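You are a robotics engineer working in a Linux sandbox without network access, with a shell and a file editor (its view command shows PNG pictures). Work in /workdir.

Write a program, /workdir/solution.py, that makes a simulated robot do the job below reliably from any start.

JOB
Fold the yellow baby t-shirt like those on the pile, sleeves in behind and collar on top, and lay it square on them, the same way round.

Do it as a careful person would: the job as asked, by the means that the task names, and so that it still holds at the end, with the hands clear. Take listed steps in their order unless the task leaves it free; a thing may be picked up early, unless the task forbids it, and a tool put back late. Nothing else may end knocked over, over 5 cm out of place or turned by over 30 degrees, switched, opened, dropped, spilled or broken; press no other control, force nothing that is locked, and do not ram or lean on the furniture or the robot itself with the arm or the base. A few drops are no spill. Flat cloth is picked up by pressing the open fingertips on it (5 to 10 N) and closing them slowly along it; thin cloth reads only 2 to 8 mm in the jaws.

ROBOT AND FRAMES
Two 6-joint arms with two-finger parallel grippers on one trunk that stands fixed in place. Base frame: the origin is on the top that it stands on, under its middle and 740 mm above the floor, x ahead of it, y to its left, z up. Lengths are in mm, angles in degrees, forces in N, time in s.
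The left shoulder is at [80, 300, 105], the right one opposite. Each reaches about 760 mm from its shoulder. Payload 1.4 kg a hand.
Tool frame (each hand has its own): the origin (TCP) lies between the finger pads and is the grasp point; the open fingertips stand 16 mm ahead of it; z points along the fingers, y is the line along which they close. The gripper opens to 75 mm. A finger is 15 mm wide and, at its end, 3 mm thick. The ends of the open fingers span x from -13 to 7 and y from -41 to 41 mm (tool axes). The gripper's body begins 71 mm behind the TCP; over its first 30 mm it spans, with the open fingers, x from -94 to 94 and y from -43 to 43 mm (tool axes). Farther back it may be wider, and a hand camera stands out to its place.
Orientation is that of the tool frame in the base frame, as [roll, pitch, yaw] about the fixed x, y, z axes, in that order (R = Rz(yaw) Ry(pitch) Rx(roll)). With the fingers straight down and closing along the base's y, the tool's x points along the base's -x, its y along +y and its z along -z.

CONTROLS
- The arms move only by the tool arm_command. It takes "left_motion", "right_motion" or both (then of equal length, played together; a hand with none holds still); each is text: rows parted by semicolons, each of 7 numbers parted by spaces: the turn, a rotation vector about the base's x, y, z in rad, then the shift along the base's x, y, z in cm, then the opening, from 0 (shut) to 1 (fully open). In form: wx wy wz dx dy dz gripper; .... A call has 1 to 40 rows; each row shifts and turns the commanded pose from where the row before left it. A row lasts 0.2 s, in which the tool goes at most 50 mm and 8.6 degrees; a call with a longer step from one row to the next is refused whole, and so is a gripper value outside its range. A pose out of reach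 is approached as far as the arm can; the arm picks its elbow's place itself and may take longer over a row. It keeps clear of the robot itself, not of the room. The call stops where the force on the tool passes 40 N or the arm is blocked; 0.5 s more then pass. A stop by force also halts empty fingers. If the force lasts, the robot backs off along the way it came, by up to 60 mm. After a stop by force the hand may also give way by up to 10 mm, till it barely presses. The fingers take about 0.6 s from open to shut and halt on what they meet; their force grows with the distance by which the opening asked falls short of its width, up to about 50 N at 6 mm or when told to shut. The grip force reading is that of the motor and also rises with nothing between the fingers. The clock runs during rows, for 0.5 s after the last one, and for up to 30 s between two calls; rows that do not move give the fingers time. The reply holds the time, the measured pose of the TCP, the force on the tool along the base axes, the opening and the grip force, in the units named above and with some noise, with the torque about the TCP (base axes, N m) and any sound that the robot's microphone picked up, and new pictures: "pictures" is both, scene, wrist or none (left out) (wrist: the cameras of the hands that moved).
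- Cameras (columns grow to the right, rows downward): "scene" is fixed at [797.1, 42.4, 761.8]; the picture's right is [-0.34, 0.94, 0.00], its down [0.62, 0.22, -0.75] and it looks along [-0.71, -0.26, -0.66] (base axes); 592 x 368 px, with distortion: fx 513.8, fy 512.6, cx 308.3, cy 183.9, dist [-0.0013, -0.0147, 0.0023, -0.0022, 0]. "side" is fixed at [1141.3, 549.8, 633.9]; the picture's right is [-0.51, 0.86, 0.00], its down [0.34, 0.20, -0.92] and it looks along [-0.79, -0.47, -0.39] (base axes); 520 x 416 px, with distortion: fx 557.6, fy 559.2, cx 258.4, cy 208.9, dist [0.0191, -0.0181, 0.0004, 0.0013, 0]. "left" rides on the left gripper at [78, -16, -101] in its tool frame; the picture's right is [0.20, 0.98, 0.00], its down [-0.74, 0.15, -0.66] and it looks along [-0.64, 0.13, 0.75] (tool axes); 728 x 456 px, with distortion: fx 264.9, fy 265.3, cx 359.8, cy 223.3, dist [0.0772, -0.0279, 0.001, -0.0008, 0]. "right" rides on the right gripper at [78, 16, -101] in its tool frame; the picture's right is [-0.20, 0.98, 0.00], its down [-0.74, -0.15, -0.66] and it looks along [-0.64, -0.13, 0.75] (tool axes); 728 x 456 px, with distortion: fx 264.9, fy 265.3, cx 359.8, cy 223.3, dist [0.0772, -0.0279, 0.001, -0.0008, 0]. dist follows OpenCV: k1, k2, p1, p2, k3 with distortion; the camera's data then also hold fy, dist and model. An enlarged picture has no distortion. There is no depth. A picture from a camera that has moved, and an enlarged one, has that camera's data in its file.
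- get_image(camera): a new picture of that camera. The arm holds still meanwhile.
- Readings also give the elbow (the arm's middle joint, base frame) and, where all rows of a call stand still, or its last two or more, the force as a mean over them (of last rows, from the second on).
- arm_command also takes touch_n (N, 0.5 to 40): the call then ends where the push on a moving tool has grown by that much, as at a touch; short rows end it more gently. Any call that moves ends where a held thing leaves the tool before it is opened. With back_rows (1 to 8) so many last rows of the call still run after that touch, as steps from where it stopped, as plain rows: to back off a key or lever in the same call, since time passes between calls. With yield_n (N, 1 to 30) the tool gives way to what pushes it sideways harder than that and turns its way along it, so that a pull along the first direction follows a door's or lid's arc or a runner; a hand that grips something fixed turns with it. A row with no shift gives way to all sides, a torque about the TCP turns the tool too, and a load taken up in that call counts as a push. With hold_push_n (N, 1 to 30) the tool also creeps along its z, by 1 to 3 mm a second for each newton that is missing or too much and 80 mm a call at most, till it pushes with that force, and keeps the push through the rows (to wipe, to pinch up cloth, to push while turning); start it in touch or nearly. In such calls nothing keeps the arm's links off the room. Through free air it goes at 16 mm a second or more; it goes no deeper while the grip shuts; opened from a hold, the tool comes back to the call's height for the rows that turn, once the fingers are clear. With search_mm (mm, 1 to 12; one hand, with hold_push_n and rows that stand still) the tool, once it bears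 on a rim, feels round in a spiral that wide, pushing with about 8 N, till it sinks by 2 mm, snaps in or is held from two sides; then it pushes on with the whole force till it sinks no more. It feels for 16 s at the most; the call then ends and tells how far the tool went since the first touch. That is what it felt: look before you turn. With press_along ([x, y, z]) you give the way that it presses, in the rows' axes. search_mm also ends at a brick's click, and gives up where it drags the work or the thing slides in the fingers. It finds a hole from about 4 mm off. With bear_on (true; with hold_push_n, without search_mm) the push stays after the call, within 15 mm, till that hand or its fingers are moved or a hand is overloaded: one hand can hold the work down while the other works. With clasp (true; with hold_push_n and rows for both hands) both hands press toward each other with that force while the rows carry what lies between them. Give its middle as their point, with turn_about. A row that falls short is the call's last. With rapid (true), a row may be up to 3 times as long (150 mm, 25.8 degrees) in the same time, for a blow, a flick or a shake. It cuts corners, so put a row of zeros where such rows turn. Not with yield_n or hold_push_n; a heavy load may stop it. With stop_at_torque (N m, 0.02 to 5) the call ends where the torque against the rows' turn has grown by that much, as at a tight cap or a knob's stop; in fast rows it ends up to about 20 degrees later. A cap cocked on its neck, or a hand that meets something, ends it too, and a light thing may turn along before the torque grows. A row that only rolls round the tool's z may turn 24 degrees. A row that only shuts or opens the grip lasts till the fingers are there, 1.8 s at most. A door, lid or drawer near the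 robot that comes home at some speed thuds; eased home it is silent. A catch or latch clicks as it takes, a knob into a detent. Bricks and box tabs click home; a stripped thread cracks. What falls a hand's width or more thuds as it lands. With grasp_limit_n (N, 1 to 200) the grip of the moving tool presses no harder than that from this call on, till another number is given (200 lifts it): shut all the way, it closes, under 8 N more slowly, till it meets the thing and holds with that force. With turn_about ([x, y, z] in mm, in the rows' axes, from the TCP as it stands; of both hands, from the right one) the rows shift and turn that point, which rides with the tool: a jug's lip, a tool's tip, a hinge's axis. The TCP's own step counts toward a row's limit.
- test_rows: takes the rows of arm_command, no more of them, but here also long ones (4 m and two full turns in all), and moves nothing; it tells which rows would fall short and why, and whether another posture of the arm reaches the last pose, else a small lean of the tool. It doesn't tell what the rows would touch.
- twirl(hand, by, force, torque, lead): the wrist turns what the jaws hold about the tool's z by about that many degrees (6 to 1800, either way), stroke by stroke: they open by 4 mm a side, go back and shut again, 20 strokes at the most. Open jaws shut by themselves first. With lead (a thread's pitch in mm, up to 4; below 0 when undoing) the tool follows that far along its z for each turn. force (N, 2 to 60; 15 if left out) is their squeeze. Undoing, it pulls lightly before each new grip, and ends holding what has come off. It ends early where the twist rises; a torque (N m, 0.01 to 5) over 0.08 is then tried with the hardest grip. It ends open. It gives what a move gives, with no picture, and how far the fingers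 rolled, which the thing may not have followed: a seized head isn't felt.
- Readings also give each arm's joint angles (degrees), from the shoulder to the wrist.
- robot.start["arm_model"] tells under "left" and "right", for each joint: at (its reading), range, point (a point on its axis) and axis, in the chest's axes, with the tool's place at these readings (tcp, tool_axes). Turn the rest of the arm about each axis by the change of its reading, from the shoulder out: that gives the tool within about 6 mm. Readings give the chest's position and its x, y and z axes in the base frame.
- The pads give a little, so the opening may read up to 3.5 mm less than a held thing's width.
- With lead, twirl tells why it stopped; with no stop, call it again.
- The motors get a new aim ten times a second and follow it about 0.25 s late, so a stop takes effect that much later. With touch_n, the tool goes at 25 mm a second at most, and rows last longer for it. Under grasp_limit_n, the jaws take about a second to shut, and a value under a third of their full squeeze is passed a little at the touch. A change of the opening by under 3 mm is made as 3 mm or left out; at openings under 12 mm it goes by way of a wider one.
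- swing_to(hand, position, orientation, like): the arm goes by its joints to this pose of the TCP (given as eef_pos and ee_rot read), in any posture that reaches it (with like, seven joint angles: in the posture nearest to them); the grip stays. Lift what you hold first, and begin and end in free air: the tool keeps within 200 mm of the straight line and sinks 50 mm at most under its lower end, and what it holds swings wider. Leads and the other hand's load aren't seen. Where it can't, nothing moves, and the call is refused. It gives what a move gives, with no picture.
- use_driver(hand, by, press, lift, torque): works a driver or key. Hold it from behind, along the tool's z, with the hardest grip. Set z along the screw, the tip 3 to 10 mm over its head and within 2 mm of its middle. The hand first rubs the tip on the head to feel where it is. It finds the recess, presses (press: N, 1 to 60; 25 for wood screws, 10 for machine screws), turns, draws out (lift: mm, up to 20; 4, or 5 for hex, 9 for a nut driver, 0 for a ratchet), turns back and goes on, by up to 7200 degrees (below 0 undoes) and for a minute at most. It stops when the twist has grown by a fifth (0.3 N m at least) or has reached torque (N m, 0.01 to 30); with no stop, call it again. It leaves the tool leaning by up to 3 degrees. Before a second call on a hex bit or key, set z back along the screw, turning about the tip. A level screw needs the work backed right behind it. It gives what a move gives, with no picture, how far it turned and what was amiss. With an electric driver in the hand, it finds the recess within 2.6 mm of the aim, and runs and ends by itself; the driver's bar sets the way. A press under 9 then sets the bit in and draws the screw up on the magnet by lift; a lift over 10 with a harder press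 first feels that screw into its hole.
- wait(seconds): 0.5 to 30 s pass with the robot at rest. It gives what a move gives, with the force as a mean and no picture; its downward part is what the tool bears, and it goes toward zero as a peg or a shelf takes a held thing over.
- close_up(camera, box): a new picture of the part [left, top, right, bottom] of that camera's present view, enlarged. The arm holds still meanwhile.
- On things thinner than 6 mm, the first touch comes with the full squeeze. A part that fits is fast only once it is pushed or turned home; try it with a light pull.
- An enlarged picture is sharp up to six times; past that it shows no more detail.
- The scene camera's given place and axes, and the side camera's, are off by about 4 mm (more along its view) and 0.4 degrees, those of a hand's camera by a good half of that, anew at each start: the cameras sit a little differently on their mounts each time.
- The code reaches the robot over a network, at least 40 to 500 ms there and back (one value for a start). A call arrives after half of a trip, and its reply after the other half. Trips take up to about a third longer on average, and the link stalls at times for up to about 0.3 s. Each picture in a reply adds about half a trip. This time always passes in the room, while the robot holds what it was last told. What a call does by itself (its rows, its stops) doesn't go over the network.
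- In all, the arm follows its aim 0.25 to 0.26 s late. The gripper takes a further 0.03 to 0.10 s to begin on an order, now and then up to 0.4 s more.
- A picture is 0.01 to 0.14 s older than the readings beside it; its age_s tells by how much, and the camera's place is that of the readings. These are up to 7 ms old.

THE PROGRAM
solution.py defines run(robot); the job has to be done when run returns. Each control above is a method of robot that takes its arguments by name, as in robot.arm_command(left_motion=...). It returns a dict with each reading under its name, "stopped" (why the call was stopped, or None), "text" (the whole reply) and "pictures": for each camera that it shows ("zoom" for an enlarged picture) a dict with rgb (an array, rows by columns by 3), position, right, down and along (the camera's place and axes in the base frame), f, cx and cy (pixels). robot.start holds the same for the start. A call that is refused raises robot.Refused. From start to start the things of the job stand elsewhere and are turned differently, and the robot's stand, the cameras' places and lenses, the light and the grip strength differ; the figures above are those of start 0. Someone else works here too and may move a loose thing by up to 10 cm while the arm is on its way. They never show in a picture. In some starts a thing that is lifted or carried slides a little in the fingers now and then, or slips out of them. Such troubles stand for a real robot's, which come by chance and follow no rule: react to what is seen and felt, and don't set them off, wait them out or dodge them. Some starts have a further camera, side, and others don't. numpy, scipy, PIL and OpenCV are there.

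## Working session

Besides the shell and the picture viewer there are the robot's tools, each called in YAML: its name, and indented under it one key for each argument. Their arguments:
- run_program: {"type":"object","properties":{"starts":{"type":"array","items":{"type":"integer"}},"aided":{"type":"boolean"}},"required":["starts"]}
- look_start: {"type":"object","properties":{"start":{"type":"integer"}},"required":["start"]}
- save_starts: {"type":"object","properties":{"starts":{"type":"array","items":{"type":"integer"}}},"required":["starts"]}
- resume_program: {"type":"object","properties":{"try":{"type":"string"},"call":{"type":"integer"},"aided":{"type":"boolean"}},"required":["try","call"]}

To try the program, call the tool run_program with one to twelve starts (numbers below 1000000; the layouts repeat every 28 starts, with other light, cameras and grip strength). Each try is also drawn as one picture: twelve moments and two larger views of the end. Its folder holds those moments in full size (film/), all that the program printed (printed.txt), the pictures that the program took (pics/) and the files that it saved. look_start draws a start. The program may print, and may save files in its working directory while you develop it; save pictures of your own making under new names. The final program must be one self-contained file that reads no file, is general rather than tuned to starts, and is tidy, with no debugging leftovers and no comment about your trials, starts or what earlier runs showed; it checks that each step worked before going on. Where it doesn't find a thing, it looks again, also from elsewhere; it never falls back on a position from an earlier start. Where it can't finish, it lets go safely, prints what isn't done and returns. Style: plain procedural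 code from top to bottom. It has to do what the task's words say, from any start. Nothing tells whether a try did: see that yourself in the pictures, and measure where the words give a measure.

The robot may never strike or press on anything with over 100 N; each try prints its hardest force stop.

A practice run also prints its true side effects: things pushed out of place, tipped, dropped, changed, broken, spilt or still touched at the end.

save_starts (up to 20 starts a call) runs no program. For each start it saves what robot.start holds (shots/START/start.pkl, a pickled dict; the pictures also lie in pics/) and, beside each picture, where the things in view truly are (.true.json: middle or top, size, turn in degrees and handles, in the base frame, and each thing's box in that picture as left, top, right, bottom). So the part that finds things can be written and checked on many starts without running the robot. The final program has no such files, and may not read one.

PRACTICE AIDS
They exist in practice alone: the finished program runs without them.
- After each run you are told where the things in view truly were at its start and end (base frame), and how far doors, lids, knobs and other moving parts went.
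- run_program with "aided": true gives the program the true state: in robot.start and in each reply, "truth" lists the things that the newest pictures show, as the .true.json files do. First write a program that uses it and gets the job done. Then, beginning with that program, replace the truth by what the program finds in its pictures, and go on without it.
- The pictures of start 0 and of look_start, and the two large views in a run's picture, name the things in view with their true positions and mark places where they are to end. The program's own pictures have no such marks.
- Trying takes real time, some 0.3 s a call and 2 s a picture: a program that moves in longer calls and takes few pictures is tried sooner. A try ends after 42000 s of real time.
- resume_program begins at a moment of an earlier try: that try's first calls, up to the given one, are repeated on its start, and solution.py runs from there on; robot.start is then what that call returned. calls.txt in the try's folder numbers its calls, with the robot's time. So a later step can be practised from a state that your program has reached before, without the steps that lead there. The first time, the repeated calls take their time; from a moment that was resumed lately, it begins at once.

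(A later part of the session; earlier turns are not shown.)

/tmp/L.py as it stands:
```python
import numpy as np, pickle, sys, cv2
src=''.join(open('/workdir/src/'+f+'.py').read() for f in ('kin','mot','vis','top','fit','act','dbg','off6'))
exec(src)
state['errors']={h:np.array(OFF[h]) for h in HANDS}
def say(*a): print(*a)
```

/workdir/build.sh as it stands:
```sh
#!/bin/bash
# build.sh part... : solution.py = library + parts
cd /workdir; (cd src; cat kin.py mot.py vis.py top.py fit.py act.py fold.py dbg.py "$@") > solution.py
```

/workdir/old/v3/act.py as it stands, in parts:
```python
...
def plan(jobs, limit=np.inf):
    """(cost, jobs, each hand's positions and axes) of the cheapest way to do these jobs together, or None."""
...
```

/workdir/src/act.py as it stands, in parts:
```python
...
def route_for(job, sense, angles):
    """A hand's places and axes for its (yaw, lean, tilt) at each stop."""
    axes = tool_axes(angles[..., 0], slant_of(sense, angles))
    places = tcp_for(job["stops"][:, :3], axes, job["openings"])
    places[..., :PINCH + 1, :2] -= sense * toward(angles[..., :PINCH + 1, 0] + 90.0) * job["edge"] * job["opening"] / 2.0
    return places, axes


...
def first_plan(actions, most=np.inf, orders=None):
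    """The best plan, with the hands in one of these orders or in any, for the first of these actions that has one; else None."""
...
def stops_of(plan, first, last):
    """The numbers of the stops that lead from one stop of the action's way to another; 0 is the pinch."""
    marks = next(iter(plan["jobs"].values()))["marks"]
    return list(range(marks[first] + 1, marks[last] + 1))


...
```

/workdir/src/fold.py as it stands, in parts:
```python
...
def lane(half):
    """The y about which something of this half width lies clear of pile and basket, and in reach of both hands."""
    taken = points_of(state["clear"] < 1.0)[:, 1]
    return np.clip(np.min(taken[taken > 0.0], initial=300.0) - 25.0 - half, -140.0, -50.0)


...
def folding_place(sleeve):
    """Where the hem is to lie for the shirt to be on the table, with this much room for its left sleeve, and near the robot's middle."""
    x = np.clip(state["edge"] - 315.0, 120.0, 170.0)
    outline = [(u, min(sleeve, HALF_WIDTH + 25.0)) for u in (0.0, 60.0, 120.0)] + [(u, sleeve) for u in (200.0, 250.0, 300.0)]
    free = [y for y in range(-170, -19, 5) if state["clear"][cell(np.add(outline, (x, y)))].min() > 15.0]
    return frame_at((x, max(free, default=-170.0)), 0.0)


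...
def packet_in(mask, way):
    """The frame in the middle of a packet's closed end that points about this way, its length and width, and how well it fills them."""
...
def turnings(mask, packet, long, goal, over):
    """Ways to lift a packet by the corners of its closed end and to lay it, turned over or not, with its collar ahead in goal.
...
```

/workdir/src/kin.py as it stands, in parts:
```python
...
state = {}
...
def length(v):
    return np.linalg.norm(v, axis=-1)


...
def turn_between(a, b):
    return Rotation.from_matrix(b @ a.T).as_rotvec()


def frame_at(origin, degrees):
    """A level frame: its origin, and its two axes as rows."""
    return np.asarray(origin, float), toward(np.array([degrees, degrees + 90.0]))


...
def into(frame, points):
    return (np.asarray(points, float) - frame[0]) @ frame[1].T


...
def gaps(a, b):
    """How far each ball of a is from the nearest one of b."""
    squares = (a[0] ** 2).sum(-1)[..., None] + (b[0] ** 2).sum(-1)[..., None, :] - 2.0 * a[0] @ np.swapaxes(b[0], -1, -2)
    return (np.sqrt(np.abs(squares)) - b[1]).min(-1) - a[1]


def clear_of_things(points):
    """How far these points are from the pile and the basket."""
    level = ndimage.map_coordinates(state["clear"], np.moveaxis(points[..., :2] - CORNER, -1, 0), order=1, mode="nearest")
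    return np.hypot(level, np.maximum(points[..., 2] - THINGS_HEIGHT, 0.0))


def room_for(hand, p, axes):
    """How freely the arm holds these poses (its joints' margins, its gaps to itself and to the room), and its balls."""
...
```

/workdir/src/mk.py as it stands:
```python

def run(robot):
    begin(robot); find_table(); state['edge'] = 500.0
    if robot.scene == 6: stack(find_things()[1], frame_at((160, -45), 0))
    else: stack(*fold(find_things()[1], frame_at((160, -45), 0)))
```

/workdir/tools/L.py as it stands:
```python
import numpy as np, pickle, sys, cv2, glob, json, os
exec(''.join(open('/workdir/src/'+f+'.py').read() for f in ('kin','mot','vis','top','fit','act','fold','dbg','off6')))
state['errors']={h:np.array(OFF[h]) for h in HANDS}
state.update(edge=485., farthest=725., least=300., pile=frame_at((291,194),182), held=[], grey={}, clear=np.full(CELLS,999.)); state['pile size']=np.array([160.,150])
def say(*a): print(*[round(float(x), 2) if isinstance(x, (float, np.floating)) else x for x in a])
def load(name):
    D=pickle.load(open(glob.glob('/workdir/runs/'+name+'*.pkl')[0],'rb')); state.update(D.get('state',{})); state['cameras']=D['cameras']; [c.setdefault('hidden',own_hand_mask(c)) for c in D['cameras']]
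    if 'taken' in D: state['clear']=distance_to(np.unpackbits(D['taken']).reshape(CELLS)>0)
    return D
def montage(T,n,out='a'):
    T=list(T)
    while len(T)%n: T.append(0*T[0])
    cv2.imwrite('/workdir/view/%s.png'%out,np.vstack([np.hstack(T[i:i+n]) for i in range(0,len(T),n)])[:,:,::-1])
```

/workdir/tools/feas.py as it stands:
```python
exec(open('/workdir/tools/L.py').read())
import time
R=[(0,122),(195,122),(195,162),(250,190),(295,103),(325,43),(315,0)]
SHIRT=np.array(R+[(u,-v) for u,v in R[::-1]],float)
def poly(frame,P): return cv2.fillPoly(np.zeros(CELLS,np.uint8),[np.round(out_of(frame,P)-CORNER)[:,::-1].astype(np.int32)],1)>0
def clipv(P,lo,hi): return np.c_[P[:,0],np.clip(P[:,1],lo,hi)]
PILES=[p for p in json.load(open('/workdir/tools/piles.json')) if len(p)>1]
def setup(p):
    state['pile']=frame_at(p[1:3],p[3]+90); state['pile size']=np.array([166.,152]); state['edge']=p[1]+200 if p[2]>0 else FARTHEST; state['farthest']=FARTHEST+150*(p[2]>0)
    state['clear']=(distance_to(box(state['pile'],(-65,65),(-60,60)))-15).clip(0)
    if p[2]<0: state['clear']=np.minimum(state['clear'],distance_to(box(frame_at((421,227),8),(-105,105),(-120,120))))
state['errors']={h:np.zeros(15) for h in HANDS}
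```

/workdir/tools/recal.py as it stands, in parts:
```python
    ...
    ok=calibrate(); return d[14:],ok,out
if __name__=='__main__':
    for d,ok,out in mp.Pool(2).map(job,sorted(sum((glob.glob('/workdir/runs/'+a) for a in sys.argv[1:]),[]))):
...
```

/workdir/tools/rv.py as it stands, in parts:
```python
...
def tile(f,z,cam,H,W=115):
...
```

```bash
cd /workdir; cat src/kin.py; cat src/vis.py
```

```text
"""Folds the yellow baby t-shirt and lays it on the pile."""
import itertools
from functools import partial

import cv2
import numpy as np
from scipy import ndimage
from scipy.interpolate import CubicHermiteSpline
from scipy.linalg import block_diag
from scipy.optimize import least_squares, minimize
from scipy.spatial.transform import Rotation

HANDS = ("left", "right")
SIDE = {"left": 1.0, "right": -1.0}
OTHER = {"left": "right", "right": "left"}
UP = np.array([0.0, 0.0, 1.0])
CORNER = np.array([-60.0, -740.0])  # cell (0, 0) of the table's map; a cell is 1 mm, rows run along x
CELLS = (700, 1200)
state = {}


class Failed(Exception):
    """The job cannot be finished."""


# ---------------------------------------------------------------- geometry

def rot(axis, degrees):
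    angle = np.radians(degrees)
    i = "xyz".index(axis)
    j, k = (i + 1) % 3, (i + 2) % 3
    matrix = np.zeros(np.shape(angle) + (3, 3))
    matrix[..., i, i] = 1.0
    matrix[..., j, j] = matrix[..., k, k] = np.cos(angle)
    matrix[..., k, j], matrix[..., j, k] = np.sin(angle), -np.sin(angle)
    return matrix


def length(v):
    return np.linalg.norm(v, axis=-1)


def unit(v):
    return np.asarray(v, float) / np.maximum(length(v), 1e-9)[..., None]


def heading(v):
    return np.degrees(np.arctan2(np.asarray(v)[..., 1], np.asarray(v)[..., 0]))


def toward(degrees):
    return np.stack([np.cos(np.radians(degrees)), np.sin(np.radians(degrees))], -1)


def wrap(degrees):
    return (degrees + 180.0) % 360.0 - 180.0


def at(xy, z):
    return np.array([xy[0], xy[1], z], float)


def turn_between(a, b):
    return Rotation.from_matrix(b @ a.T).as_rotvec()


def frame_at(origin, degrees):
    """A level frame: its origin, and its two axes as rows."""
    return np.asarray(origin, float), toward(np.array([degrees, degrees + 90.0]))


def out_of(frame, points):
    return frame[0] + np.asarray(points, float) @ frame[1]


def into(frame, points):
    return (np.asarray(points, float) - frame[0]) @ frame[1].T


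# ---------------------------------------------------------------- the arms

UPPER_ARM, FOREARM, WRIST, HAND = 264.0, 252.2, 73.3, np.array([42.5, 0.0, 167.2])
JOINT_LOW = np.array([-145.0, -85.0, 8.0, -72.0, -85.0, -115.0])
JOINT_HIGH = np.array([145.0, 115.0, 158.0, 99.5, 85.0, 115.0])
FINGERTIPS = np.array([-3.0, 0.0, 16.0])  # the middle between them, in the tool's frame
HAND_BALLS = np.array([(-14, 0, -11, 14), (-52, 38, -70, 12), (-52, -38, -70, 12), (-88, 42, -100, 14), (-90, -36, -78, 14),
                       (-80, 0, -88, 18), (-4, 34, -62, 12), (-4, -34, -62, 12), (88, -20, -112, 19), (35, -12, -112, 12),
                       (-45, 0, -95, 40), (-45, 0, -150, 37), (-47, 0, -195, 37)], float)
MAST = np.linspace([0.0, 0.0, 20.0], [0.0, 0.0, 740.0], 19), np.r_[68.0, 52.0, np.full(17, 27.0)]
THINGS_HEIGHT = 48.0
FARTHEST = 575.0  # unless the table is seen to end, a wall may stand beyond this
# How an arm and its camera differ from what the readings tell, and the usual sizes of these errors.
JOINT_OFFSETS, FOOT_SHIFT, CAMERA_TURN, CAMERA_SHIFT = slice(0, 6), slice(6, 9), slice(9, 12), slice(12, 15)
USUAL_ERRORS = np.array([0.5, 1.0, 1.0, 4.0, 2.0, 4.0, 15.0, 5.0, 5.0, 0.3, 0.3, 0.3, 3.0, 3.0, 3.0])


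def arm_base(hand):
    return np.array([60.0, 300.0 * SIDE[hand], 105.0]) + state["errors"][hand][FOOT_SHIFT]


def bearing(hand, point):
    return heading(np.asarray(point)[..., :2] - arm_base(hand)[:2])


def tool_axes(yaw, tilt=(0.0, 0.0)):
    """Fingers down and turned by yaw, then tilted toward the level vector tilt by its length in degrees."""
    way = heading(tilt)
    return rot("z", way) @ rot("y", -length(tilt)) @ rot("z", yaw - way) @ np.diag([-1.0, 1.0, -1.0])


def joints_for(hand, p, axes):
    """Joint angles (between the links) of poses, and their margins to the limits in degrees."""
    c = p - axes @ HAND - arm_base(hand)
    azimuth = heading(c)
    local = rot("z", -azimuth) @ axes
    sideways = np.degrees(np.arcsin(np.clip(local[..., 1, 2], -1, 1)))
    pitch = np.degrees(np.arctan2(local[..., 0, 2], local[..., 2, 2])) % 360.0
    roll = heading((rot("x", sideways) @ rot("y", -pitch) @ local)[..., 0])
    r = length(c[..., :2]) - 20.0 - WRIST * np.sin(np.radians(pitch))
    z = c[..., 2] - WRIST * np.cos(np.radians(pitch))
    span = np.hypot(r, z)
    bend = np.arccos(np.clip((span ** 2 - UPPER_ARM ** 2 - FOREARM ** 2) / (2 * UPPER_ARM * FOREARM), -1, 1))
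    shoulder = np.degrees(np.arctan2(r, z) - np.arctan2(FOREARM * np.sin(bend), UPPER_ARM + FOREARM * np.cos(bend)))
    bend = np.degrees(bend)
    q = np.stack([azimuth, shoulder, bend, pitch - shoulder - bend, sideways, roll], -1)
    read = q - state["errors"][hand][JOINT_OFFSETS]
    spare = (UPPER_ARM + FOREARM - span[..., None]) / 2.0 - 4.0
    return q, np.concatenate([np.minimum(read - JOINT_LOW, JOINT_HIGH - read), spare], -1)


def arm_points(hand, q):
    """Shoulder, elbow, wrist, hand's root and TCP, and the tool's axes, at these joint angles."""
    plane, pitches = rot("z", q[..., 0]), np.cumsum(q[..., 1:4], -1)
    points = [arm_base(hand) + plane[..., 0] * 20.0]
    for i, link in enumerate((UPPER_ARM, FOREARM, WRIST)):
        points.append(points[-1] + link * (plane @ rot("y", pitches[..., i]))[..., 2])
    axes = plane @ rot("y", pitches[..., 2]) @ rot("x", -q[..., 4]) @ rot("z", q[..., 5])
    return np.stack(points + [points[-1] + axes @ HAND], -2), axes


def arm_balls(hand, q):
    """Centres and radii of balls that cover an arm: 9 up to the elbow, 8 from there to the wrist, then the hand's."""
    points, axes = arm_points(hand, q)
    shoulder, elbow, wrist, root, tcp = np.moveaxis(points, -2, 0)
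    plane = rot("z", q[..., 0])
    foot = np.broadcast_to(arm_base(hand) - 90.0 * UP, shoulder.shape)
    bracket = wrist - 240.0 * (plane @ rot("y", q[..., 1:3].sum(-1) + 13.0))[..., 2]
    motor = root - 72.0 * (plane @ rot("y", q[..., 1:4].sum(-1)))[..., 0]
    links = [np.linspace(a, b, count, axis=-2) for a, b, count in (
        (foot, (foot + shoulder) / 2, 2), (shoulder, elbow, 7), (bracket, wrist, 7), (motor, motor, 1))]
    own = tcp[..., None, :] + (HAND_BALLS[:, :3] * [1.0, SIDE[hand], 1.0]) @ np.swapaxes(axes, -1, -2)
    radii = np.r_[45.0, 48.0, 60.0, np.full(5, 44.0), 58.0, 56.0, np.full(5, 42.0), 52.0, 46.0, HAND_BALLS[:, 3]]
    return np.concatenate(links + [own], -2), radii


def gaps(a, b):
    """How far each ball of a is from the nearest one of b."""
    squares = (a[0] ** 2).sum(-1)[..., None] + (b[0] ** 2).sum(-1)[..., None, :] - 2.0 * a[0] @ np.swapaxes(b[0], -1, -2)
    return (np.sqrt(np.abs(squares)) - b[1]).min(-1) - a[1]


def clear_of_things(points):
    """How far these points are from the pile and the basket."""
    level = ndimage.map_coordinates(state["clear"], np.moveaxis(points[..., :2] - CORNER, -1, 0), order=1, mode="nearest")
    return np.hypot(level, np.maximum(points[..., 2] - THINGS_HEIGHT, 0.0))


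def room_for(hand, p, axes):
    """How freely the arm holds these poses (its joints' margins, its gaps to itself and to the room), and its balls."""
    q, margins = joints_for(hand, p, axes)
    centres, radii = arm_balls(hand, q)
    own = gaps((centres[..., 17:, :], radii[17:]), (centres[..., :7, :], radii[:7])).min(-1)
    mast = gaps((centres[..., 8:, :], radii[8:]), MAST).min(-1)
    body = centres[..., 18:, :]
    table = (np.min([body[..., 2], state["farthest"] - body[..., 0], clear_of_things(body)], 0) - radii[18:]).min(-1)
    return np.concatenate([margins, np.stack([own - 10.0, mast, table], -1) / 2.0 - 5.0], -1), (centres, radii)


def tcp_for(tips, axes, opening=0.0):
    """The TCP that puts the fingertips' middle over these points, and the lowest tip at their height."""
    p = tips - axes @ FINGERTIPS
    p[..., 2] += 10.0 * np.abs(axes[..., 2, 0]) + (opening / 2.0 + 2.0) * np.abs(axes[..., 2, 1])
    return p

# ---------------------------------------------------------------- cameras

def camera_from(picture, hand=None, reply=None):
    """A picture with its camera's data; a hand's camera is put where the calibrated arm holds it."""
    left, _, right = np.linalg.svd(np.array([picture["right"], picture["down"], picture["along"]], float))
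    f = float(picture["f"])
    camera = dict(rgb=picture["rgb"], position=np.array(picture["position"], float), axes=left @ right, hand=hand,
                  lens=np.array([[f, 0, picture["cx"]], [0, picture.get("fy", f), picture["cy"]], [0, 0, 1.0]]),
                  dist=np.array(picture.get("dist", np.zeros(5)), float))
    if hand:
        p, axes = reading(hand, reply)
        true_p, true_axes = pose(hand, reply)
        errors = state["errors"][hand]
        turn = true_axes @ Rotation.from_rotvec(errors[CAMERA_TURN], degrees=True).as_matrix() @ axes.T
        camera.update(position=true_p + true_axes @ (axes.T @ (camera["position"] - p) + errors[CAMERA_SHIFT]),
                      axes=camera["axes"] @ turn.T, tool=(true_p, true_axes), opening=(reply or state["last"])[hand + "_width"])
    return camera


def look(name):
    return camera_from(state["robot"].get_image(camera=name)["pictures"][name], name if name in HANDS else None)


def project(camera, points):
    local = (np.asarray(points, float) - camera["position"]) @ camera["axes"].T
    depth = np.maximum(local[..., 2], 1e-3)
    x, y = local[..., 0] / depth, local[..., 1] / depth
    k1, k2, p1, p2 = camera["dist"][:4]
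    r2 = x * x + y * y
    scale = 1 + k1 * r2 + k2 * r2 * r2
    lens = camera["lens"]
    u = lens[0, 0] * (x * scale + 2 * p1 * x * y + p2 * (r2 + 2 * x * x)) + lens[0, 2]
    v = lens[1, 1] * (y * scale + p1 * (r2 + 2 * y * y) + 2 * p2 * x * y) + lens[1, 2]
    return np.where(((depth > 1) & (r2 < 3.0))[..., None], np.stack([u, v], -1), -1e4)


def rays(camera, pixels):
    flat = cv2.undistortPointsIter(np.asarray(pixels, float).reshape(-1, 1, 2), camera["lens"], camera["dist"],
                                   None, None, (cv2.TERM_CRITERIA_COUNT, 30, 0)).reshape(-1, 2)
    ways = np.c_[flat, np.ones(len(flat))] @ camera["axes"]
    return ways / np.linalg.norm(ways, axis=1, keepdims=True)


def own_hand_mask(camera):
    """The pixels in which a hand's camera sees its own gripper."""
    mask = np.zeros(camera["rgb"].shape[:2], np.uint8)
    if camera["hand"]:
        p, axes = camera["tool"]
        half = camera["opening"] / 2.0
        parts = [[(x, y, -62.0) for x in (-90.0, 4.0) for y in (-56.0 - half / 3, 56.0 + half / 3)]
                 + [(x, y, -90.0) for x in (-20.0, 2.0) for y in (-50.0, 50.0)]]
        for side in (-1.0, 1.0):
            parts.append([(x, side * (half + y), z) for x, y, z in
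                          ((9, -1, 18), (9, 4, 18), (-14, -1, 18), (-14, 4, 18), (10, -1, -55), (10, 32, -55),
                           (-60, -1, -70), (-60, 32, -70), (10, 9, -8))])
        for part in parts:
            pixels = project(camera, p + np.array(part) @ axes.T)
            cv2.fillConvexPoly(mask, cv2.convexHull(pixels[pixels[:, 0] > -5e3].astype(np.int32)), 1)
    return mask > 0


def cameras_in(reply):
    return [camera_from(picture, name if name in HANDS else None, reply) for name, picture in reply["pictures"].items()]


def views_from(goals, opening=0.0):
    """The hands' pictures at these joint angles. At rest in free air the readings also refine the commanded poses."""
    swing(goals, opening, rest=2, pictures="wrist")
    for hand, (p, axes) in state["aim"].items():
        state["aim"][hand] = p - lag(hand) / 2, Rotation.from_rotvec(turn_between(axes, reading(hand)[1]) / 2).as_matrix() @ axes
    return cameras_in(state["last"])


def disc(radius):
    return cv2.getStructuringElement(cv2.MORPH_ELLIPSE, (2 * radius + 1, 2 * radius + 1))


# ---------------------------------------------------------------- calibration on the holes in the arms' base plates

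HOLES = np.array([[(60.0 + x, middle + y, 2.0) for x in (-20, 20) for y in (-20, 20)] for middle in (-370, -230, 230, 370)])
PLATE_VIEWS = np.array([(20, -14, 105, 84, -31, -63), (10, 13, 78, 91, -41, -76), (11, -20, 115, 83, 34, 73),
                        (-35, 2, 96, 87, -40, 19), (-41, -9, 89, 81, -4, 25), (-60, -30, 102, 61, -23, 35),
                        (-69, -33, 117, 44, 4, 43), (-55, -12, 108, 84, 38, 75), (-70, -24, 97, 90, 2, 95),
                        (-65, -19, 39, 92, 7, 65)], float)


def holes_in(camera, square):
    """The pixels of a square of four bright holes, or None."""
    corner = square.mean(0) - [85.0, 85.0, 0.0]
    pixels = project(camera, corner + np.stack(np.indices((171, 171, 1)), -1)[:, :, 0]).astype(np.float32)
    light = np.log(camera["rgb"].mean(2, dtype=np.float32) + 5.0)
    light = cv2.GaussianBlur(cv2.remap(light, pixels, None, cv2.INTER_LINEAR, borderValue=9.0), (0, 0), 1.2)
    contrast = light - cv2.dilate(light, disc(7) - np.pad(disc(6), 1))
    dots = []
    for i, j in np.argwhere(((contrast > 0.06) & (light == cv2.dilate(light, disc(4))))[4:-4, 4:-4]):
        dot = np.maximum(light[i:i + 9, j:j + 9] - (light - 0.6 * contrast)[i + 4, j + 4], 0.0)
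        dots.append(corner + at(np.add(ndimage.center_of_mass(dot), (i, j)), 0.0))
    dots = np.array(dots)
    for dot in dots:
        found = dots[length((square - square[0] + dot)[:, None] - dots).argmin(1)]
        if length(found - found.mean(0) - square + square.mean(0)).max() < 5.0:
            return project(camera, found)
    return None


def calibrate():
    """Finds each arm's errors; tells whether they explain the pictures."""
    replies = []
    for q in PLATE_VIEWS:
        views_from({hand: q * [SIDE[hand], 1, 1, 1, SIDE[hand], SIDE[hand]] for hand in HANDS})
        replies.append(state["last"])

    def misses(shares, hand, seen):
        state["errors"][hand] = shares * USUAL_ERRORS
        return np.reshape([project(camera_from(reply["pictures"][hand], hand, reply), square) - pixels for reply, square, pixels in seen], (-1, 8))

    def softened(shares, hand, seen, tolerance):
        off = misses(shares, hand, seen)
        return np.r_[(off / 0.7 / (1.0 + (length(off)[:, None] / tolerance) ** 2) ** 0.4).ravel(), shares]

    good = True
    for hand in HANDS:
        shares = 0.0 * USUAL_ERRORS
        for tolerance in (40.0, 12.0, 5.0):
            seen = [(reply, square, holes_in(camera_from(reply["pictures"][hand], hand, reply), square))
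                    for reply in replies for square in HOLES]
            seen = [sight for sight in seen if sight[2] is not None]
            shares = least_squares(softened, shares, args=(hand, seen, tolerance)).x
        off = length(misses(shares, hand, seen))
        say("calibrated", hand, np.sort(off), state["errors"][hand].round(1).tolist())
        good &= (off < 7.0).sum() >= max(3, 0.6 * len(seen))
    return good
```

```bash
cd /workdir; sed -n 50,70p /tmp/mock/log.txt | cut -c1-170; ./build.sh mk.py; for n in 11 4 10 1; do PLACE=160,-45 SCENE=6 timeout 300 python3 tools/mock.py $n | tail -3; grep -A4 'pile now' /tmp/mock/log.txt | head -5 | cut -c1-150; done
```

```text
  pile [245. 264.] -171.99 [167. 155.]
PACKET [326. -45.] -0.29 [150. 148.] 154.04 0.96
KEPT top04_stack t 77.3 area 21313 cost 174 [[[327, 32, 2], [327, -122, 2], [410, 32, 2], [410, -122, 2]], [484, -115, 2], 10]
  t81.0 real9 n15 l [330   6 105] lag[ 0  0 -1] F[0 0 0] w56.0/10 | r [330 -99 104] lag[ 0  0 -1] F[0 0 0] w56.0/10  
  gone [0 0] 158 158
  t82.1 real9 n2 r [330 -99  52] lag[ 0  0 -1] F[0 0 0] w56.0/10 | l [330   6  53] lag[ 0  0 -1] F[0 0 0] w56.0/10  
  t83.2 real9 n2 r [330 -99   8] lag[ 0  0 -1] F[0 0 0] w56.0/10 | l [330   6   9] lag[ 0  0 -1] F[0 0 0] w56.0/10  
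  t85.9 real9 n10 r [354 -97   8] lag[ 0  0 -5] F[0 0 0] w4.0/10 | l [354   4   9] lag[ 0  0 -5] F[0 0 0] w4.0/10 PUSH 
  t89.8 real9 n16 r [352 225 226] lag[ 0  0 -5] F[0 0 0] w4.0/10 | l [337 331 222] lag[ 0  0 -5] F[0 0 0] w4.0/10  
  pile now [241. 263.] -171.53 [12731, 26074, 14165]
  t91.1 real9 n3 r [193 203 170] lag[ 0  0 -5] F[0 0 0] w4.0/10 | l [178 308 167] lag[ 0  0 -5] F[0 0 0] w4.0/10  
  t93.8 real9 n10 r [283 215  77] lag[ 0  0 -5] F[0 0 0] w4.0/10 | l [268 321  71] lag[ 0  0 -5] F[0 0 0] w4.0/10  
  t95.5 real9 n5 r [318 220 134] lag[ 0  0 -5] F[0 0 0] w36.0/10 | l [303 326 126] lag[ 0  0 -5] F[0 0 0] w36.0/10  
  held True
  t100.0 real9 n19 l [303 301 378] lag[ 0  0 -5] F[0 0 0] w0.0/10 | r [ 199 -569  338] lag[ 0  0 -5] F[0 0 0] w0.0/10  
  t104.1 real9 n17 l [349  13 440] lag[ 0  0 -3] F[0 0 0] w0.0/10 | r [ 353 -161  394] lag[ 0  0 -3] F[0 0 0] w0.0/10  
  pile [245. 264.] -172.19 [167. 155.]
RESULT [  87. -124. -346.  310.] faults [2214. 1441.  154.   16.   62.  700.   24.]
KEPT top05_end t 104.1 area 15413 cost None [[[327, 32, 2], [327, -122, 2], [410, 32, 2], [410, -122, 2]], [484, -115, 2], 10]
PACKET [457. -48.] -179.68 [136. 117.] 144.04 0.97
mock 11 t 38 held 12 calls 13
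  pile now [244. 260.] -172.07 [14016, 13668, 15161]
  t25.3 real3 n4 r [193 200 170] lag[ 0  0 -5] F[0 0 0] w4.0/10 | l [178 311 167] lag[ 0  0 -5] F[0 0 0] w4.0/10  
  t28.0 real3 n10 r [283 212  77] lag[ 0  0 -5] F[0 0 0] w4.0/10 | l [268 323  71] lag[ 0  0 -5] F[0 0 0] w4.0/10  
  t29.7 real3 n5 r [318 217 135] lag[ 0  0 -5] F[0 0 0] w36.0/10 | l [303 328 125] lag[ 0  0 -5] F[0 0 0] w36.0/10  
  held True
mock 4 t 37 held 11 calls 13
  pile now [231. 218.] -174.58 [25217, 18786, 10246]
  t24.3 real2 n3 r [193 164 169] lag[ 0  0 -5] F[0 0 0] w4.0/10 | l [183 277 167] lag[ 0  0 -5] F[0 0 0] w4.0/10  
  t26.4 real3 n7 r [268 171  77] lag[ 0  0 -5] F[0 0 0] w4.0/10 | l [258 284  72] lag[ 0  0 -5] F[0 0 0] w4.0/10  
  t28.1 real3 n5 r [303 174 135] lag[ 0  0 -5] F[0 0 0] w36.0/10 | l [293 287 126] lag[ 0  0 -5] F[0 0 0] w36.0/10  
  held True
mock 10 t 11 held 0 calls 3
mock 1 t 36 held 11 calls 13
  pile now [274. 193.] -173.51 [26088, 19903, 17303]
  t24.3 real2 n3 r [164 111 168] lag[ 0  0 -5] F[0 0 0] w4.0/10 | l [151 223 168] lag[ 0  0 -5] F[0 0 0] w4.0/10  
  t26.4 real2 n7 r [314 129  77] lag[ 0  0 -5] F[0 0 0] w4.0/10 | l [301 241  74] lag[ 0  0 -5] F[0 0 0] w4.0/10  
  t28.1 real2 n5 r [349 133 133] lag[ 0  0 -5] F[0 0 0] w36.0/10 | l [335 245 128] lag[ 0  0 -5] F[0 0 0] w36.0/10  
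  held True
```

```bash
cd /workdir; PLACE=160,-45 SCENE=6 timeout 300 python3 tools/mock.py 10 | tail -3; cut -c1-170 /tmp/mock/log.txt | tail -5; cat tools/hov.py | head -30; cat tools/sf.py | head -30
```

```text
mock 10 t 11 held 0 calls 3
  t7.0 real0 n17 l [303 301 373] lag[0 0 0] F[0 0 0] w0.0/10 | r [ 199 -569  333] lag[0 0 0] F[0 0 0] w0.0/10  
  t11.1 real0 n17 l [349  13 437] lag[0 0 0] F[0 0 0] w0.0/10 | r [ 353 -161  391] lag[0 0 0] F[0 0 0] w0.0/10  
  pile [223. 216.] 180.0 [167. 154.]
PACKET [327. -45.] -0.29 [154. 153.] 153.62 0.96
NO STACK PLAN
exec(open('/workdir/tools/L.py').read())
T=[]
for d in sorted(glob.glob('/workdir/runs/'+sys.argv[1])):
    for f in sorted(glob.glob(d+'/top*stack.pkl')):
        D=load(f[14:-4]); J=list(D['plan']['jobs'].values()); S=np.mean([j['stops'] for j in J],0)
        print(f[14:],'pile',state['pile'][0],round(heading(state['pile'][1][0])),'cost',round(D['plan']['cost']),[(int(into(state['pile'],S[m,:2])[0]),int(S[m,2])) for m in J[0]['marks'][3:]])
    for f in sorted(glob.glob(d+'/pics/*_scene.png')):
        n=int(os.path.basename(f)[:-10])
        if not os.path.exists(d+'/pics/%03d_left.png'%(n+1)) or not os.path.exists(d+'/pics/%03d_right.png'%(n+2)) or n<30: continue
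        j=json.load(open(f[:-3]+'json')); im=cv2.imread(f)[:,:,::-1]; j['rgb']=im; c=camera_from(j)
        u,v=project(c,at(state['pile'][0],110)); r=150*c['lens'][0,0]/length(at(state['pile'][0],110)-c['position'])
        M=np.array([[190/r,0,190-u*190/r],[0,190/r,190-v*190/r]]); t=cv2.warpAffine(im,M,(380,380),flags=cv2.INTER_CUBIC); cv2.putText(t,d[-2:],(3,14),0,0.5,(255,255,255),1); T.append(t)
montage(T,5)
# sf.py RUNGLOB : planned and real places of the hands in side folds, in the shirt's frame
exec(open('/workdir/tools/L.py').read())
import re
rows=[]
for d in sorted(glob.glob('/workdir/runs/'+sys.argv[1])):
    L=open(d+'/log.txt').read().split('\n')
    for i,l in enumerate(L):
        if l.startswith('KEPT') and 'fold_side' in l:
            D=load(d[14:]+'/'+l.split()[1]); plan=D['plan']
            seq=[]
            for m in L[i+1:]:
                if m.startswith('  held True') or m.startswith('  held False') or m.startswith('KEPT'): break
                if m.startswith('  t'): seq.append(m)
            p=[k for k,m in enumerate(seq) if 'PUSH' in m]
            if not p or len(plan['jobs'])<2: continue
            out=''
            for k,(h,j) in enumerate(plan['jobs'].items()):
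                side=-np.sign(j['inward'][1]); fr=(j['spot'],np.array([toward(heading(j['inward'])+90*side),j['inward']]))
                g=lambda m:np.array(re.search(h[0]+r' \[([^]]*)\]',m).group(1).split(),float)
                w=re.search(h[0]+r' \[.*? w([0-9.]*)',seq[p[-1]]).group(1)
                a,b=g(seq[p[-1]]),g(seq[-2]); ax=plan['routes'][h][1]
                def ang(A):
                    y=A[:,1]*np.sign(A[:2,1]@j['inward']); z=A[:,2]
                    return '%3d/%3d/%3d'%(np.degrees(np.arctan2(y[:2]@fr[1][0],y[:2]@fr[1][1])),np.degrees(np.arctan2(z[:2]@fr[1][0],-z[2])),np.degrees(np.arctan2(-z[:2]@fr[1][1],-z[2])))
                out+=' | %s w%s pinch %3d %3d end %3d %3d z%2d (plan %3d %3d) %s %s'%(h[0],w,*into(fr,a[:2]),*into(fr,b[:2]),b[2],*into(fr,j['end']),ang(ax[PINCH]),ang(ax[-5]))
            rows.append((side,d[-2:]+' '+l.split()[1][3:5]+out))
for s,r in sorted(rows): print('RL'[int(s>0)],r)
```

```bash
cd /workdir; nproc; cat tools/L.py; cat > tools/tf.py <<'E'
exec(open('/workdir/tools/feas.py').read())
from multiprocessing import Pool
def one(p):
    setup(p); out='%2d %s'%(p[0],np.array(p[1:4]))
    pl=folding_place(120.0)
    for long,dy in ((160,0),(175,-20),(188,0)):
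        fr=frame_at(pl[0]+[0,dy],0); P=np.c_[np.maximum(SHIRT[:,0],325-long),clipv(SHIRT,-76,76)[:,1]]
        mask=poly(fr,P); packet,size,fill=packet_in(mask,0.0)
        goal=state['pile'] if p[2]>0 else frame_at((310.0, lane(110.0)), 165.0)
        t=time.time(); plan=first_plan(turnings(mask,packet,long,goal,True))
        if not plan: out+=' | NONE %s'%fr[0]; continue
        J=list(plan['jobs'].values()); m=J[0]['marks']; S=np.mean([j['stops'] for j in J],0)
        n=[m[3]]+stops_of(plan,3,6)
        tr=np.max([[np.degrees(length(turn_between(A[a],A[b]))) for a,b in zip(n,n[1:])] for P_,A in plan['routes'].values()],0)
        sh=np.max([[length(P_[a]-P_[b]) for a,b in zip(n,n[1:])] for P_,A in plan['routes'].values()],0)
        out+=' | h%3d c%3d %s %s %ds'%(into(goal,S[m[6],:2])[0]+.5,plan['cost'],tr,sh,time.time()-t)
    return out
if __name__=='__main__':
    with Pool(4) as P:
        for o in P.imap(one,[p for p in PILES if len(sys.argv)<2 or str(p[0]) in sys.argv[1:]]): print(o.replace('.',''))
E
OMP_NUM_THREADS=1 OPENBLAS_NUM_THREADS=1 timeout 570 python3 tools/tf.py
```

```text
2
import numpy as np, pickle, sys, cv2, glob, json, os
exec(''.join(open('/workdir/src/'+f+'.py').read() for f in ('kin','mot','vis','top','fit','act','fold','dbg','off6')))
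state['errors']={h:np.array(OFF[h]) for h in HANDS}
state.update(edge=485., farthest=725., least=300., pile=frame_at((291,194),182), held=[], grey={}, clear=np.full(CELLS,999.)); state['pile size']=np.array([160.,150])
def say(*a): print(*[round(float(x), 2) if isinstance(x, (float, np.floating)) else x for x in a])
def load(name):
    D=pickle.load(open(glob.glob('/workdir/runs/'+name+'*.pkl')[0],'rb')); state.update(D.get('state',{})); state['cameras']=D['cameras']; [c.setdefault('hidden',own_hand_mask(c)) for c in D['cameras']]
    if 'taken' in D: state['clear']=distance_to(np.unpackbits(D['taken']).reshape(CELLS)>0)
    return D
def montage(T,n,out='a'):
    T=list(T)
    while len(T)%n: T.append(0*T[0])
    cv2.imwrite('/workdir/view/%s.png'%out,np.vstack([np.hstack(T[i:i+n]) for i in range(0,len(T),n)])[:,:,::-1])multiprocessing.pool.RemoteTraceback: 
"""
Traceback (most recent call last):
  File "/workdir/tools/tf.py", line 10, in one
    t=time.time(); plan=first_plan(turnings(mask,packet,long,goal,True))
                        ~~~~~~~~~~^^^^^^^^^^^^^^^^^^^^^^^^^^^^^^^^^^^^^^
  File "<string>", line 812, in first_plan
  File "<string>", line 799, in planned
  File "<string>", line 799, in <lambda>
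  File "<string>", line 789, in cramped
  File "<string>", line 786, in room
KeyError: 'apart'
"""

The above exception was the direct cause of the following exception:

Traceback (most recent call last):
  File "/workdir/tools/tf.py", line 20, in <module>
    for o in P.imap(one,[p for p in PILES if len(sys.argv)<2 or str(p[0]) in sys.argv[1:]]): print(o.replace('.',''))
             ~~~~~~^^^^^^^^^^^^^^^^^^^^^^^^^^^^^^^^^^^^^^^^^^^^^^^^^^^^^^^^^^^^^^^^^^^^^^^^
KeyError: 'apart'
```

```bash
cd /workdir; sed -i 's/state.update(edge=485.,/state.update(apart=14., steps=0, edge=485.,/' tools/L.py; sed -i 's/Pool(4)/Pool(2)/' tools/tf.py; OMP_NUM_THREADS=1 OPENBLAS_NUM_THREADS=1 timeout 570 python3 tools/tf.py 2>&1 | tail -30
```

```text
 0 [265 149  90] | h120 c 87 [7 7 7] [121  45  29] 0s | h120 c 91 [7 7 7] [121  45  41] 0s | h120 c101 [8 7 9] [121  45  52] 0s
 1 [275 183  97] | h120 c106 [10  7  7] [121  45  29] 0s | h120 c115 [11  6  7] [121  45  40] 0s | h120 c117 [12  6  9] [121  45  52] 0s
 2 [259 213  91] | h 90 c223 [11  8  7] [121  45  30] 0s | h 90 c196 [11  8  9] [122  45  41] 0s | h 90 c215 [11  6 11] [122  45  52] 0s
 3 [320 184  92] | h120 c106 [9 8 7] [121  45  29] 0s | h120 c113 [10  7  7] [121  45  41] 0s | h120 c119 [9 6 9] [122  45  52] 0s
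 4 [232 225  95] | h 45 c135 [11  6  8] [121  45  30] 1s | h 45 c146 [12  8  8] [122  45  41] 1s | h 45 c146 [12  7  9] [122  45  52] 1s
 5 [239 199  91] | h 75 c183 [ 9  7 11] [122  45  30] 0s | h 75 c195 [10  8  7] [121  45  41] 0s | h 75 c182 [11  8 10] [122  45  52] 0s
 6 [275 166  95] | h120 c 93 [9 7 7] [121  45  29] 0s | h120 c 89 [8 7 7] [121  45  40] 0s | h120 c 98 [10  6  9] [121  45  52] 0s
 7 [ 125 -557  -89] | h165 c 57 [7 3 6] [120  46  29] 0s | h165 c 54 [5 3 6] [119  46  41] 0s | h165 c 59 [5 3 6] [119  45  52] 0s
 8 [270 173  87] | h120 c173 [9 8 9] [122  45  30] 0s | h120 c169 [9 8 8] [122  45  41] 0s | h120 c181 [12  8 11] [122  45  52] 0s
 9 [288 192  90] | h120 c131 [8 7 7] [122  45  30] 0s | h120 c138 [10  6  8] [122  45  41] 0s | h120 c141 [10  6  9] [122  45  52] 0s
10 [223 217  90] | h 45 c136 [9 7 7] [122  45  30] 1s | h 45 c161 [10  7 10] [122  45  41] 1s | h 45 c153 [11  6 10] [122  45  52] 1s
11 [244 263  98] | h 60 c186 [14  7  8] [123  45  30] 1s | h 60 c189 [14  7 10] [122  45  41] 1s | h 60 c195 [13  7 11] [122  45  52] 1s
12 [224 141  90] | h120 c104 [ 9 11 31] [121  45  32] 0s | h120 c106 [6 7 7] [120  45  40] 0s | h120 c109 [11 14 25] [121  45  53] 0s
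13 [300 166  94] | h120 c 93 [10  8  7] [121  45  29] 0s | h120 c 96 [11  7  7] [121  45  40] 0s | h120 c 99 [10  7  9] [121  45  52] 0s
14 [ 186 -504  -82] | h165 c 57 [7 3 6] [120  46  29] 0s | h165 c 54 [5 3 6] [119  46  41] 0s | h165 c 59 [5 3 6] [119  45  52] 0s
15 [287 167  95] | h120 c 96 [9 7 7] [121  45  29] 0s | h120 c 99 [11  7  8] [120  45  41] 0s | h120 c110 [12  6  9] [121  45  52] 0s
16 [300 190  89] | h120 c125 [7 7 7] [121  45  29] 0s | h120 c130 [9 7 7] [122  45  41] 0s | h120 c136 [9 6 8] [122  45  52] 0s
17 [270 141  95] | h120 c 66 [6 8 6] [120  45  29] 0s | h120 c 79 [9 8 8] [120  45  40] 0s | h120 c 72 [ 9  7 10] [120  45  52] 0s
18 [275 144  87] | h120 c 95 [6 8 7] [121  45  29] 0s | h120 c 95 [7 7 7] [122  45  40] 0s | h120 c103 [9 7 9] [122  45  52] 0s
19 [ 139 -537  -86] | h165 c 57 [7 3 6] [120  46  29] 0s | h165 c 54 [5 3 6] [119  46  41] 0s | h165 c 59 [5 3 6] [119  45  52] 0s
20 [302 163  85] | h120 c107 [8 8 6] [122  45  29] 0s | h120 c110 [7 7 6] [122  45  40] 0s | h120 c124 [10  7  9] [122  45  52] 0s
21 [306 208  90] | h120 c132 [9 7 7] [122  45  30] 0s | h120 c138 [9 6 7] [122  45  41] 0s | h120 c145 [11  6  8] [122  45  52] 0s
22 [279 180  96] | h120 c 99 [9 7 7] [121  45  29] 0s | h120 c106 [10  6  7] [122  45  41] 0s | h120 c111 [11  6  9] [121  45  52] 0s
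24 [276 258  96] | h 90 c157 [11  8  7] [122  45  30] 0s | h 90 c171 [14  7  8] [123  45  41] 0s | h 90 c185 [14  8 11] [122  45  52] 0s
25 [237 199  90] | h 75 c232 [ 9 10  7] [120  45  30] 0s | h 75 c214 [12  9 12] [123  45  41] 0s | h 75 c197 [12 10 13] [123  45  52] 0s
26 [328 161  92] | h120 c 90 [8 8 6] [121  45  29] 0s | h120 c 93 [8 7 7] [121  45  41] 0s | h120 c106 [9 7 9] [121  45  52] 0s
27 [252 256  95] | h 75 c223 [12  8  9] [123  45  30] 1s | h 75 c256 [13  9 11] [123  45  41] 0s | h 75 c266 [15  9 12] [123  45  52] 0s
```

```bash
cd /workdir; cat > /tmp/t.py <<'E'
exec(open('/workdir/tools/feas.py').read())
p=[p for p in PILES if p[0]==10][0]; setup(p)
for far in (575,725):
  state['farthest']=far
  for xy in ((160,-45),(120,-45),(120,-20),(140,-80)):
    long=160
    fr=frame_at(xy,0); P=np.c_[np.maximum(SHIRT[:,0],325-long),clipv(SHIRT,-76,76)[:,1]]
    mask=poly(fr,P); packet,size,fill=packet_in(mask,0.0)
    plan=first_plan(turnings(mask,packet,long,state['pile'],True))
    W=state.pop('why'); W=[w for w in W[-8:]]; w=max(W,key=lambda w:w[3].min())
    print(far,xy,plan and round(plan['cost']),w[:3],w[3],w[4])
E
python3 /tmp/t.py
```

```text
575 (160, -45) None (['right', 'left'], (-1.0, 1.0), 803) [ 6.  5. -5.  5.  8.  5.  6.  6.  5.  4.  5.  2. -5.  5.  5.  6.  5.  5.  5.  5.] [36 36 19 41 41 41  3  6  6 13 13 13 17 36 13 42 40 42 13 13]
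575 (120, -45) 140 (['right', 'left'], (-1.0, 1.0), 140) [7. 8. 5. 5. 8. 5. 5. 7. 5. 5. 5. 5. 5. 5. 5. 5. 5. 5. 5. 5.] [41 41 19 41 41 41 41 41  6 13 13 13 13 13 13 13 13 13 13 13]
575 (120, -20) 136 (['right', 'left'], (-1.0, 1.0), 136) [8. 9. 5. 5. 8. 6. 7. 5. 5. 5. 5. 5. 5. 5. 5. 5. 5. 5. 5.] [41 41 19 41 41 41 41  6 13 13 13 13 13 13 13 13 13 13 13]
575 (140, -80) 148 (['right', 'left'], (-1.0, 1.0), 148) [7. 8. 5. 5. 8. 5. 6. 6. 5. 5. 5. 5. 4. 5. 5. 5. 5. 5. 5. 5.] [41 41 19 41 41 41 41 41  6 13 13 13 13 13 13 13 13 13 13 13]
725 (160, -45) None (['right', 'left'], (-1.0, 1.0), 803) [ 6.  5. -5.  5.  8.  5.  6.  6.  5.  4.  5.  2. -5.  5.  5.  6.  5.  5.  5.  5.] [36 36 19 41 41 41  3  6  6 13 13 13 17 36 13 42 40 42 13 13]
725 (120, -45) 140 (['right', 'left'], (-1.0, 1.0), 140) [7. 8. 5. 5. 8. 5. 5. 7. 5. 5. 5. 5. 5. 5. 5. 5. 5. 5. 5. 5.] [41 41 19 41 41 41 41 41  6 13 13 13 13 13 13 13 13 13 13 13]
725 (120, -20) 136 (['right', 'left'], (-1.0, 1.0), 136) [8. 9. 5. 5. 8. 6. 7. 5. 5. 5. 5. 5. 5. 5. 5. 5. 5. 5. 5.] [41 41 19 41 41 41 41  6 13 13 13 13 13 13 13 13 13 13 13]
725 (140, -80) 148 (['right', 'left'], (-1.0, 1.0), 148) [7. 8. 5. 5. 8. 5. 6. 6. 5. 5. 5. 5. 4. 5. 5. 5. 5. 5. 5. 5.] [41 41 19 41 41 41 41 41  6 13 13 13 13 13 13 13 13 13 13 13]
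```

```bash
cd /workdir; cat > /tmp/t.py <<'E'
exec(open('/workdir/tools/feas.py').read())
p=[p for p in PILES if p[0]==10][0]; setup(p)
long=160
fr=frame_at((160,-45),0); P=np.c_[np.maximum(SHIRT[:,0],325-long),clipv(SHIRT,-76,76)[:,1]]
mask=poly(fr,P); packet,size,fill=packet_in(mask,0.0)
print(packet,size)
for goal in state['pile'],frame_at((310.0, lane(110.0)), 165.0):
  for jobs in list(turnings(mask,packet,long,goal,True))[::2]:
    plan=first_plan([jobs]); W=state.pop('why',[])
    print(jobs[0]['spot'],jobs[1]['spot'],jobs[0]['stops'][-1,3].round(),[(w[1],w[2],w[3].min(),w[3].argmin()) for w in W],plan is not None)
E
python3 /tmp/t.py | sed 's/np.float64//g; s/np.int64//g'
```

```text
(array([325., -45.]), array([[ 1.,  0.],
       [-0.,  1.]])) [158. 152.]
[357. -97.] [357.   7.] -0.0 [((-1.0, 1.0), 4496, (-16.0), (12))] False
[357. -97.] [357.   7.] -0.0 [((-1.0, 1.0), 1527, (-8.0), (12))] False
[357. -97.] [357.   7.] -0.0 [((-1.0, 1.0), 508, (-5.0), (2))] False
[357. -97.] [357.   7.] -0.0 [((-1.0, 1.0), 362, (-5.0), (2))] False
[357. -97.] [357.   7.] -15.0 [((-1.0, 1.0), 270, (-5.0), (2))] False
[357. -97.] [357.   7.] -15.0 [((-1.0, 1.0), 268, (-5.0), (2))] False
[357. -97.] [357.   7.] -15.0 [((-1.0, 1.0), 271, (-5.0), (2))] False
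[357. -97.] [357.   7.] -15.0 [((-1.0, 1.0), 276, (-5.0), (2))] False
[357. -97.] [357.   7.] -15.0 [((-1.0, 1.0), 264, (-5.0), (2))] False
```

```bash
cd /workdir; cat >> /tmp/t.py <<'E'
import scipy.optimize
def ls(*a,**k):
    r=scipy.optimize.least_squares(*a,**k); print(r.status,r.nfev,r.x.reshape(-1,6)[:4], a[1].reshape(-1,6)[:4]); return r
least_squares=ls
first_plan([jobs])
E
python3 /tmp/t.py | tail -8
```

```text
[357. -97.] [357.   7.] -15.0 [((-1.0, 1.0), 264, np.float64(-5.0), np.int64(2))] False
2 23 [[ 98.  10.   6. -99.  43.   6.]
 [ 98.  10.   6. -99.  44.   6.]
 [ 98.  10.   6. -98.  45.   6.]
 [ 98.  10.   6. -98.  45.   6.]] [[ 90.  11.  17. -90.  14.  14.]
 [ 90.  11.  17. -90.  14.  14.]
 [ 90.   0.   6. -90.   0.   6.]
 [ 90.  11.  17. -90.  14.  14.]]
```

```bash
cd /workdir; cat >> /tmp/t.py <<'E'
for lean in (20,25,30,35,40,45):
    A=np.tile([-98.,lean,6.],(len(jobs[1]['stops']),1)); P,X=route_for(jobs[1],1.0,A); r,b=room_for('left',P,X); body=b[0][2,18:]
    print(lean,r[2],(body[:,2]-b[1][18:]).min().round(),(clear_of_things(body)-b[1][18:]).min().round(), body[(clear_of_things(body)-b[1][18:]).argmin()])
    o=[]
    for l2 in (0,10,20,30,40):
        A=np.tile([98.,l2,6.],(len(jobs[1]['stops']),1)); P,X=route_for(jobs[0],-1.0,A); r2,b2=room_for('right',P,X); o+=[gaps(b,b2)[2].min().round(),r2[2].min().round()]
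    print(np.array(o))
E
python3 /tmp/t.py | tail -12
```

```text
20 [99. 96. 66. 48. 73. 65. 75. 91. 81.  9.] 64.0 29.0 [316. 143.  93.]
[-70.  28. -50.  28. -12.  27.  19.  21.  41.   9.]
25 [101.  98.  62.  53.  69.  64.  82.  90.  84.   4.] 63.0 19.0 [318. 150.  82.]
[-59.  28. -32.  28.   6.  27.  28.  21.  50.   9.]
30 [103. 100.  58.  57.  64.  63.  88.  89.  86.  -0.] 52.0 9.0 [319. 156.  71.]
[-44.  28. -14.  28.  19.  27.  39.  21.  61.   9.]
35 [105.  99.  54.  62.  59.  62.  94.  88.  89.  -4.] 40.0 1.0 [320. 161.  59.]
[-29.  28.   4.  28.  30.  27.  50.  21.  71.   9.]
40 [108.  97.  51.  67.  54.  62. 101.  87.  92.  -5.] 27.0 -0.0 [322. 165.  46.]
[-13.  28.  21.  28.  41.  27.  61.  21.  82.   9.]
45 [110.  97.  48.  72.  49.  62. 107.  85.  94.  -5.] 15.0 1.0 [323. 167.  34.]
[-2. 28. 35. 28. 52. 27. 72. 21. 93.  9.]
```

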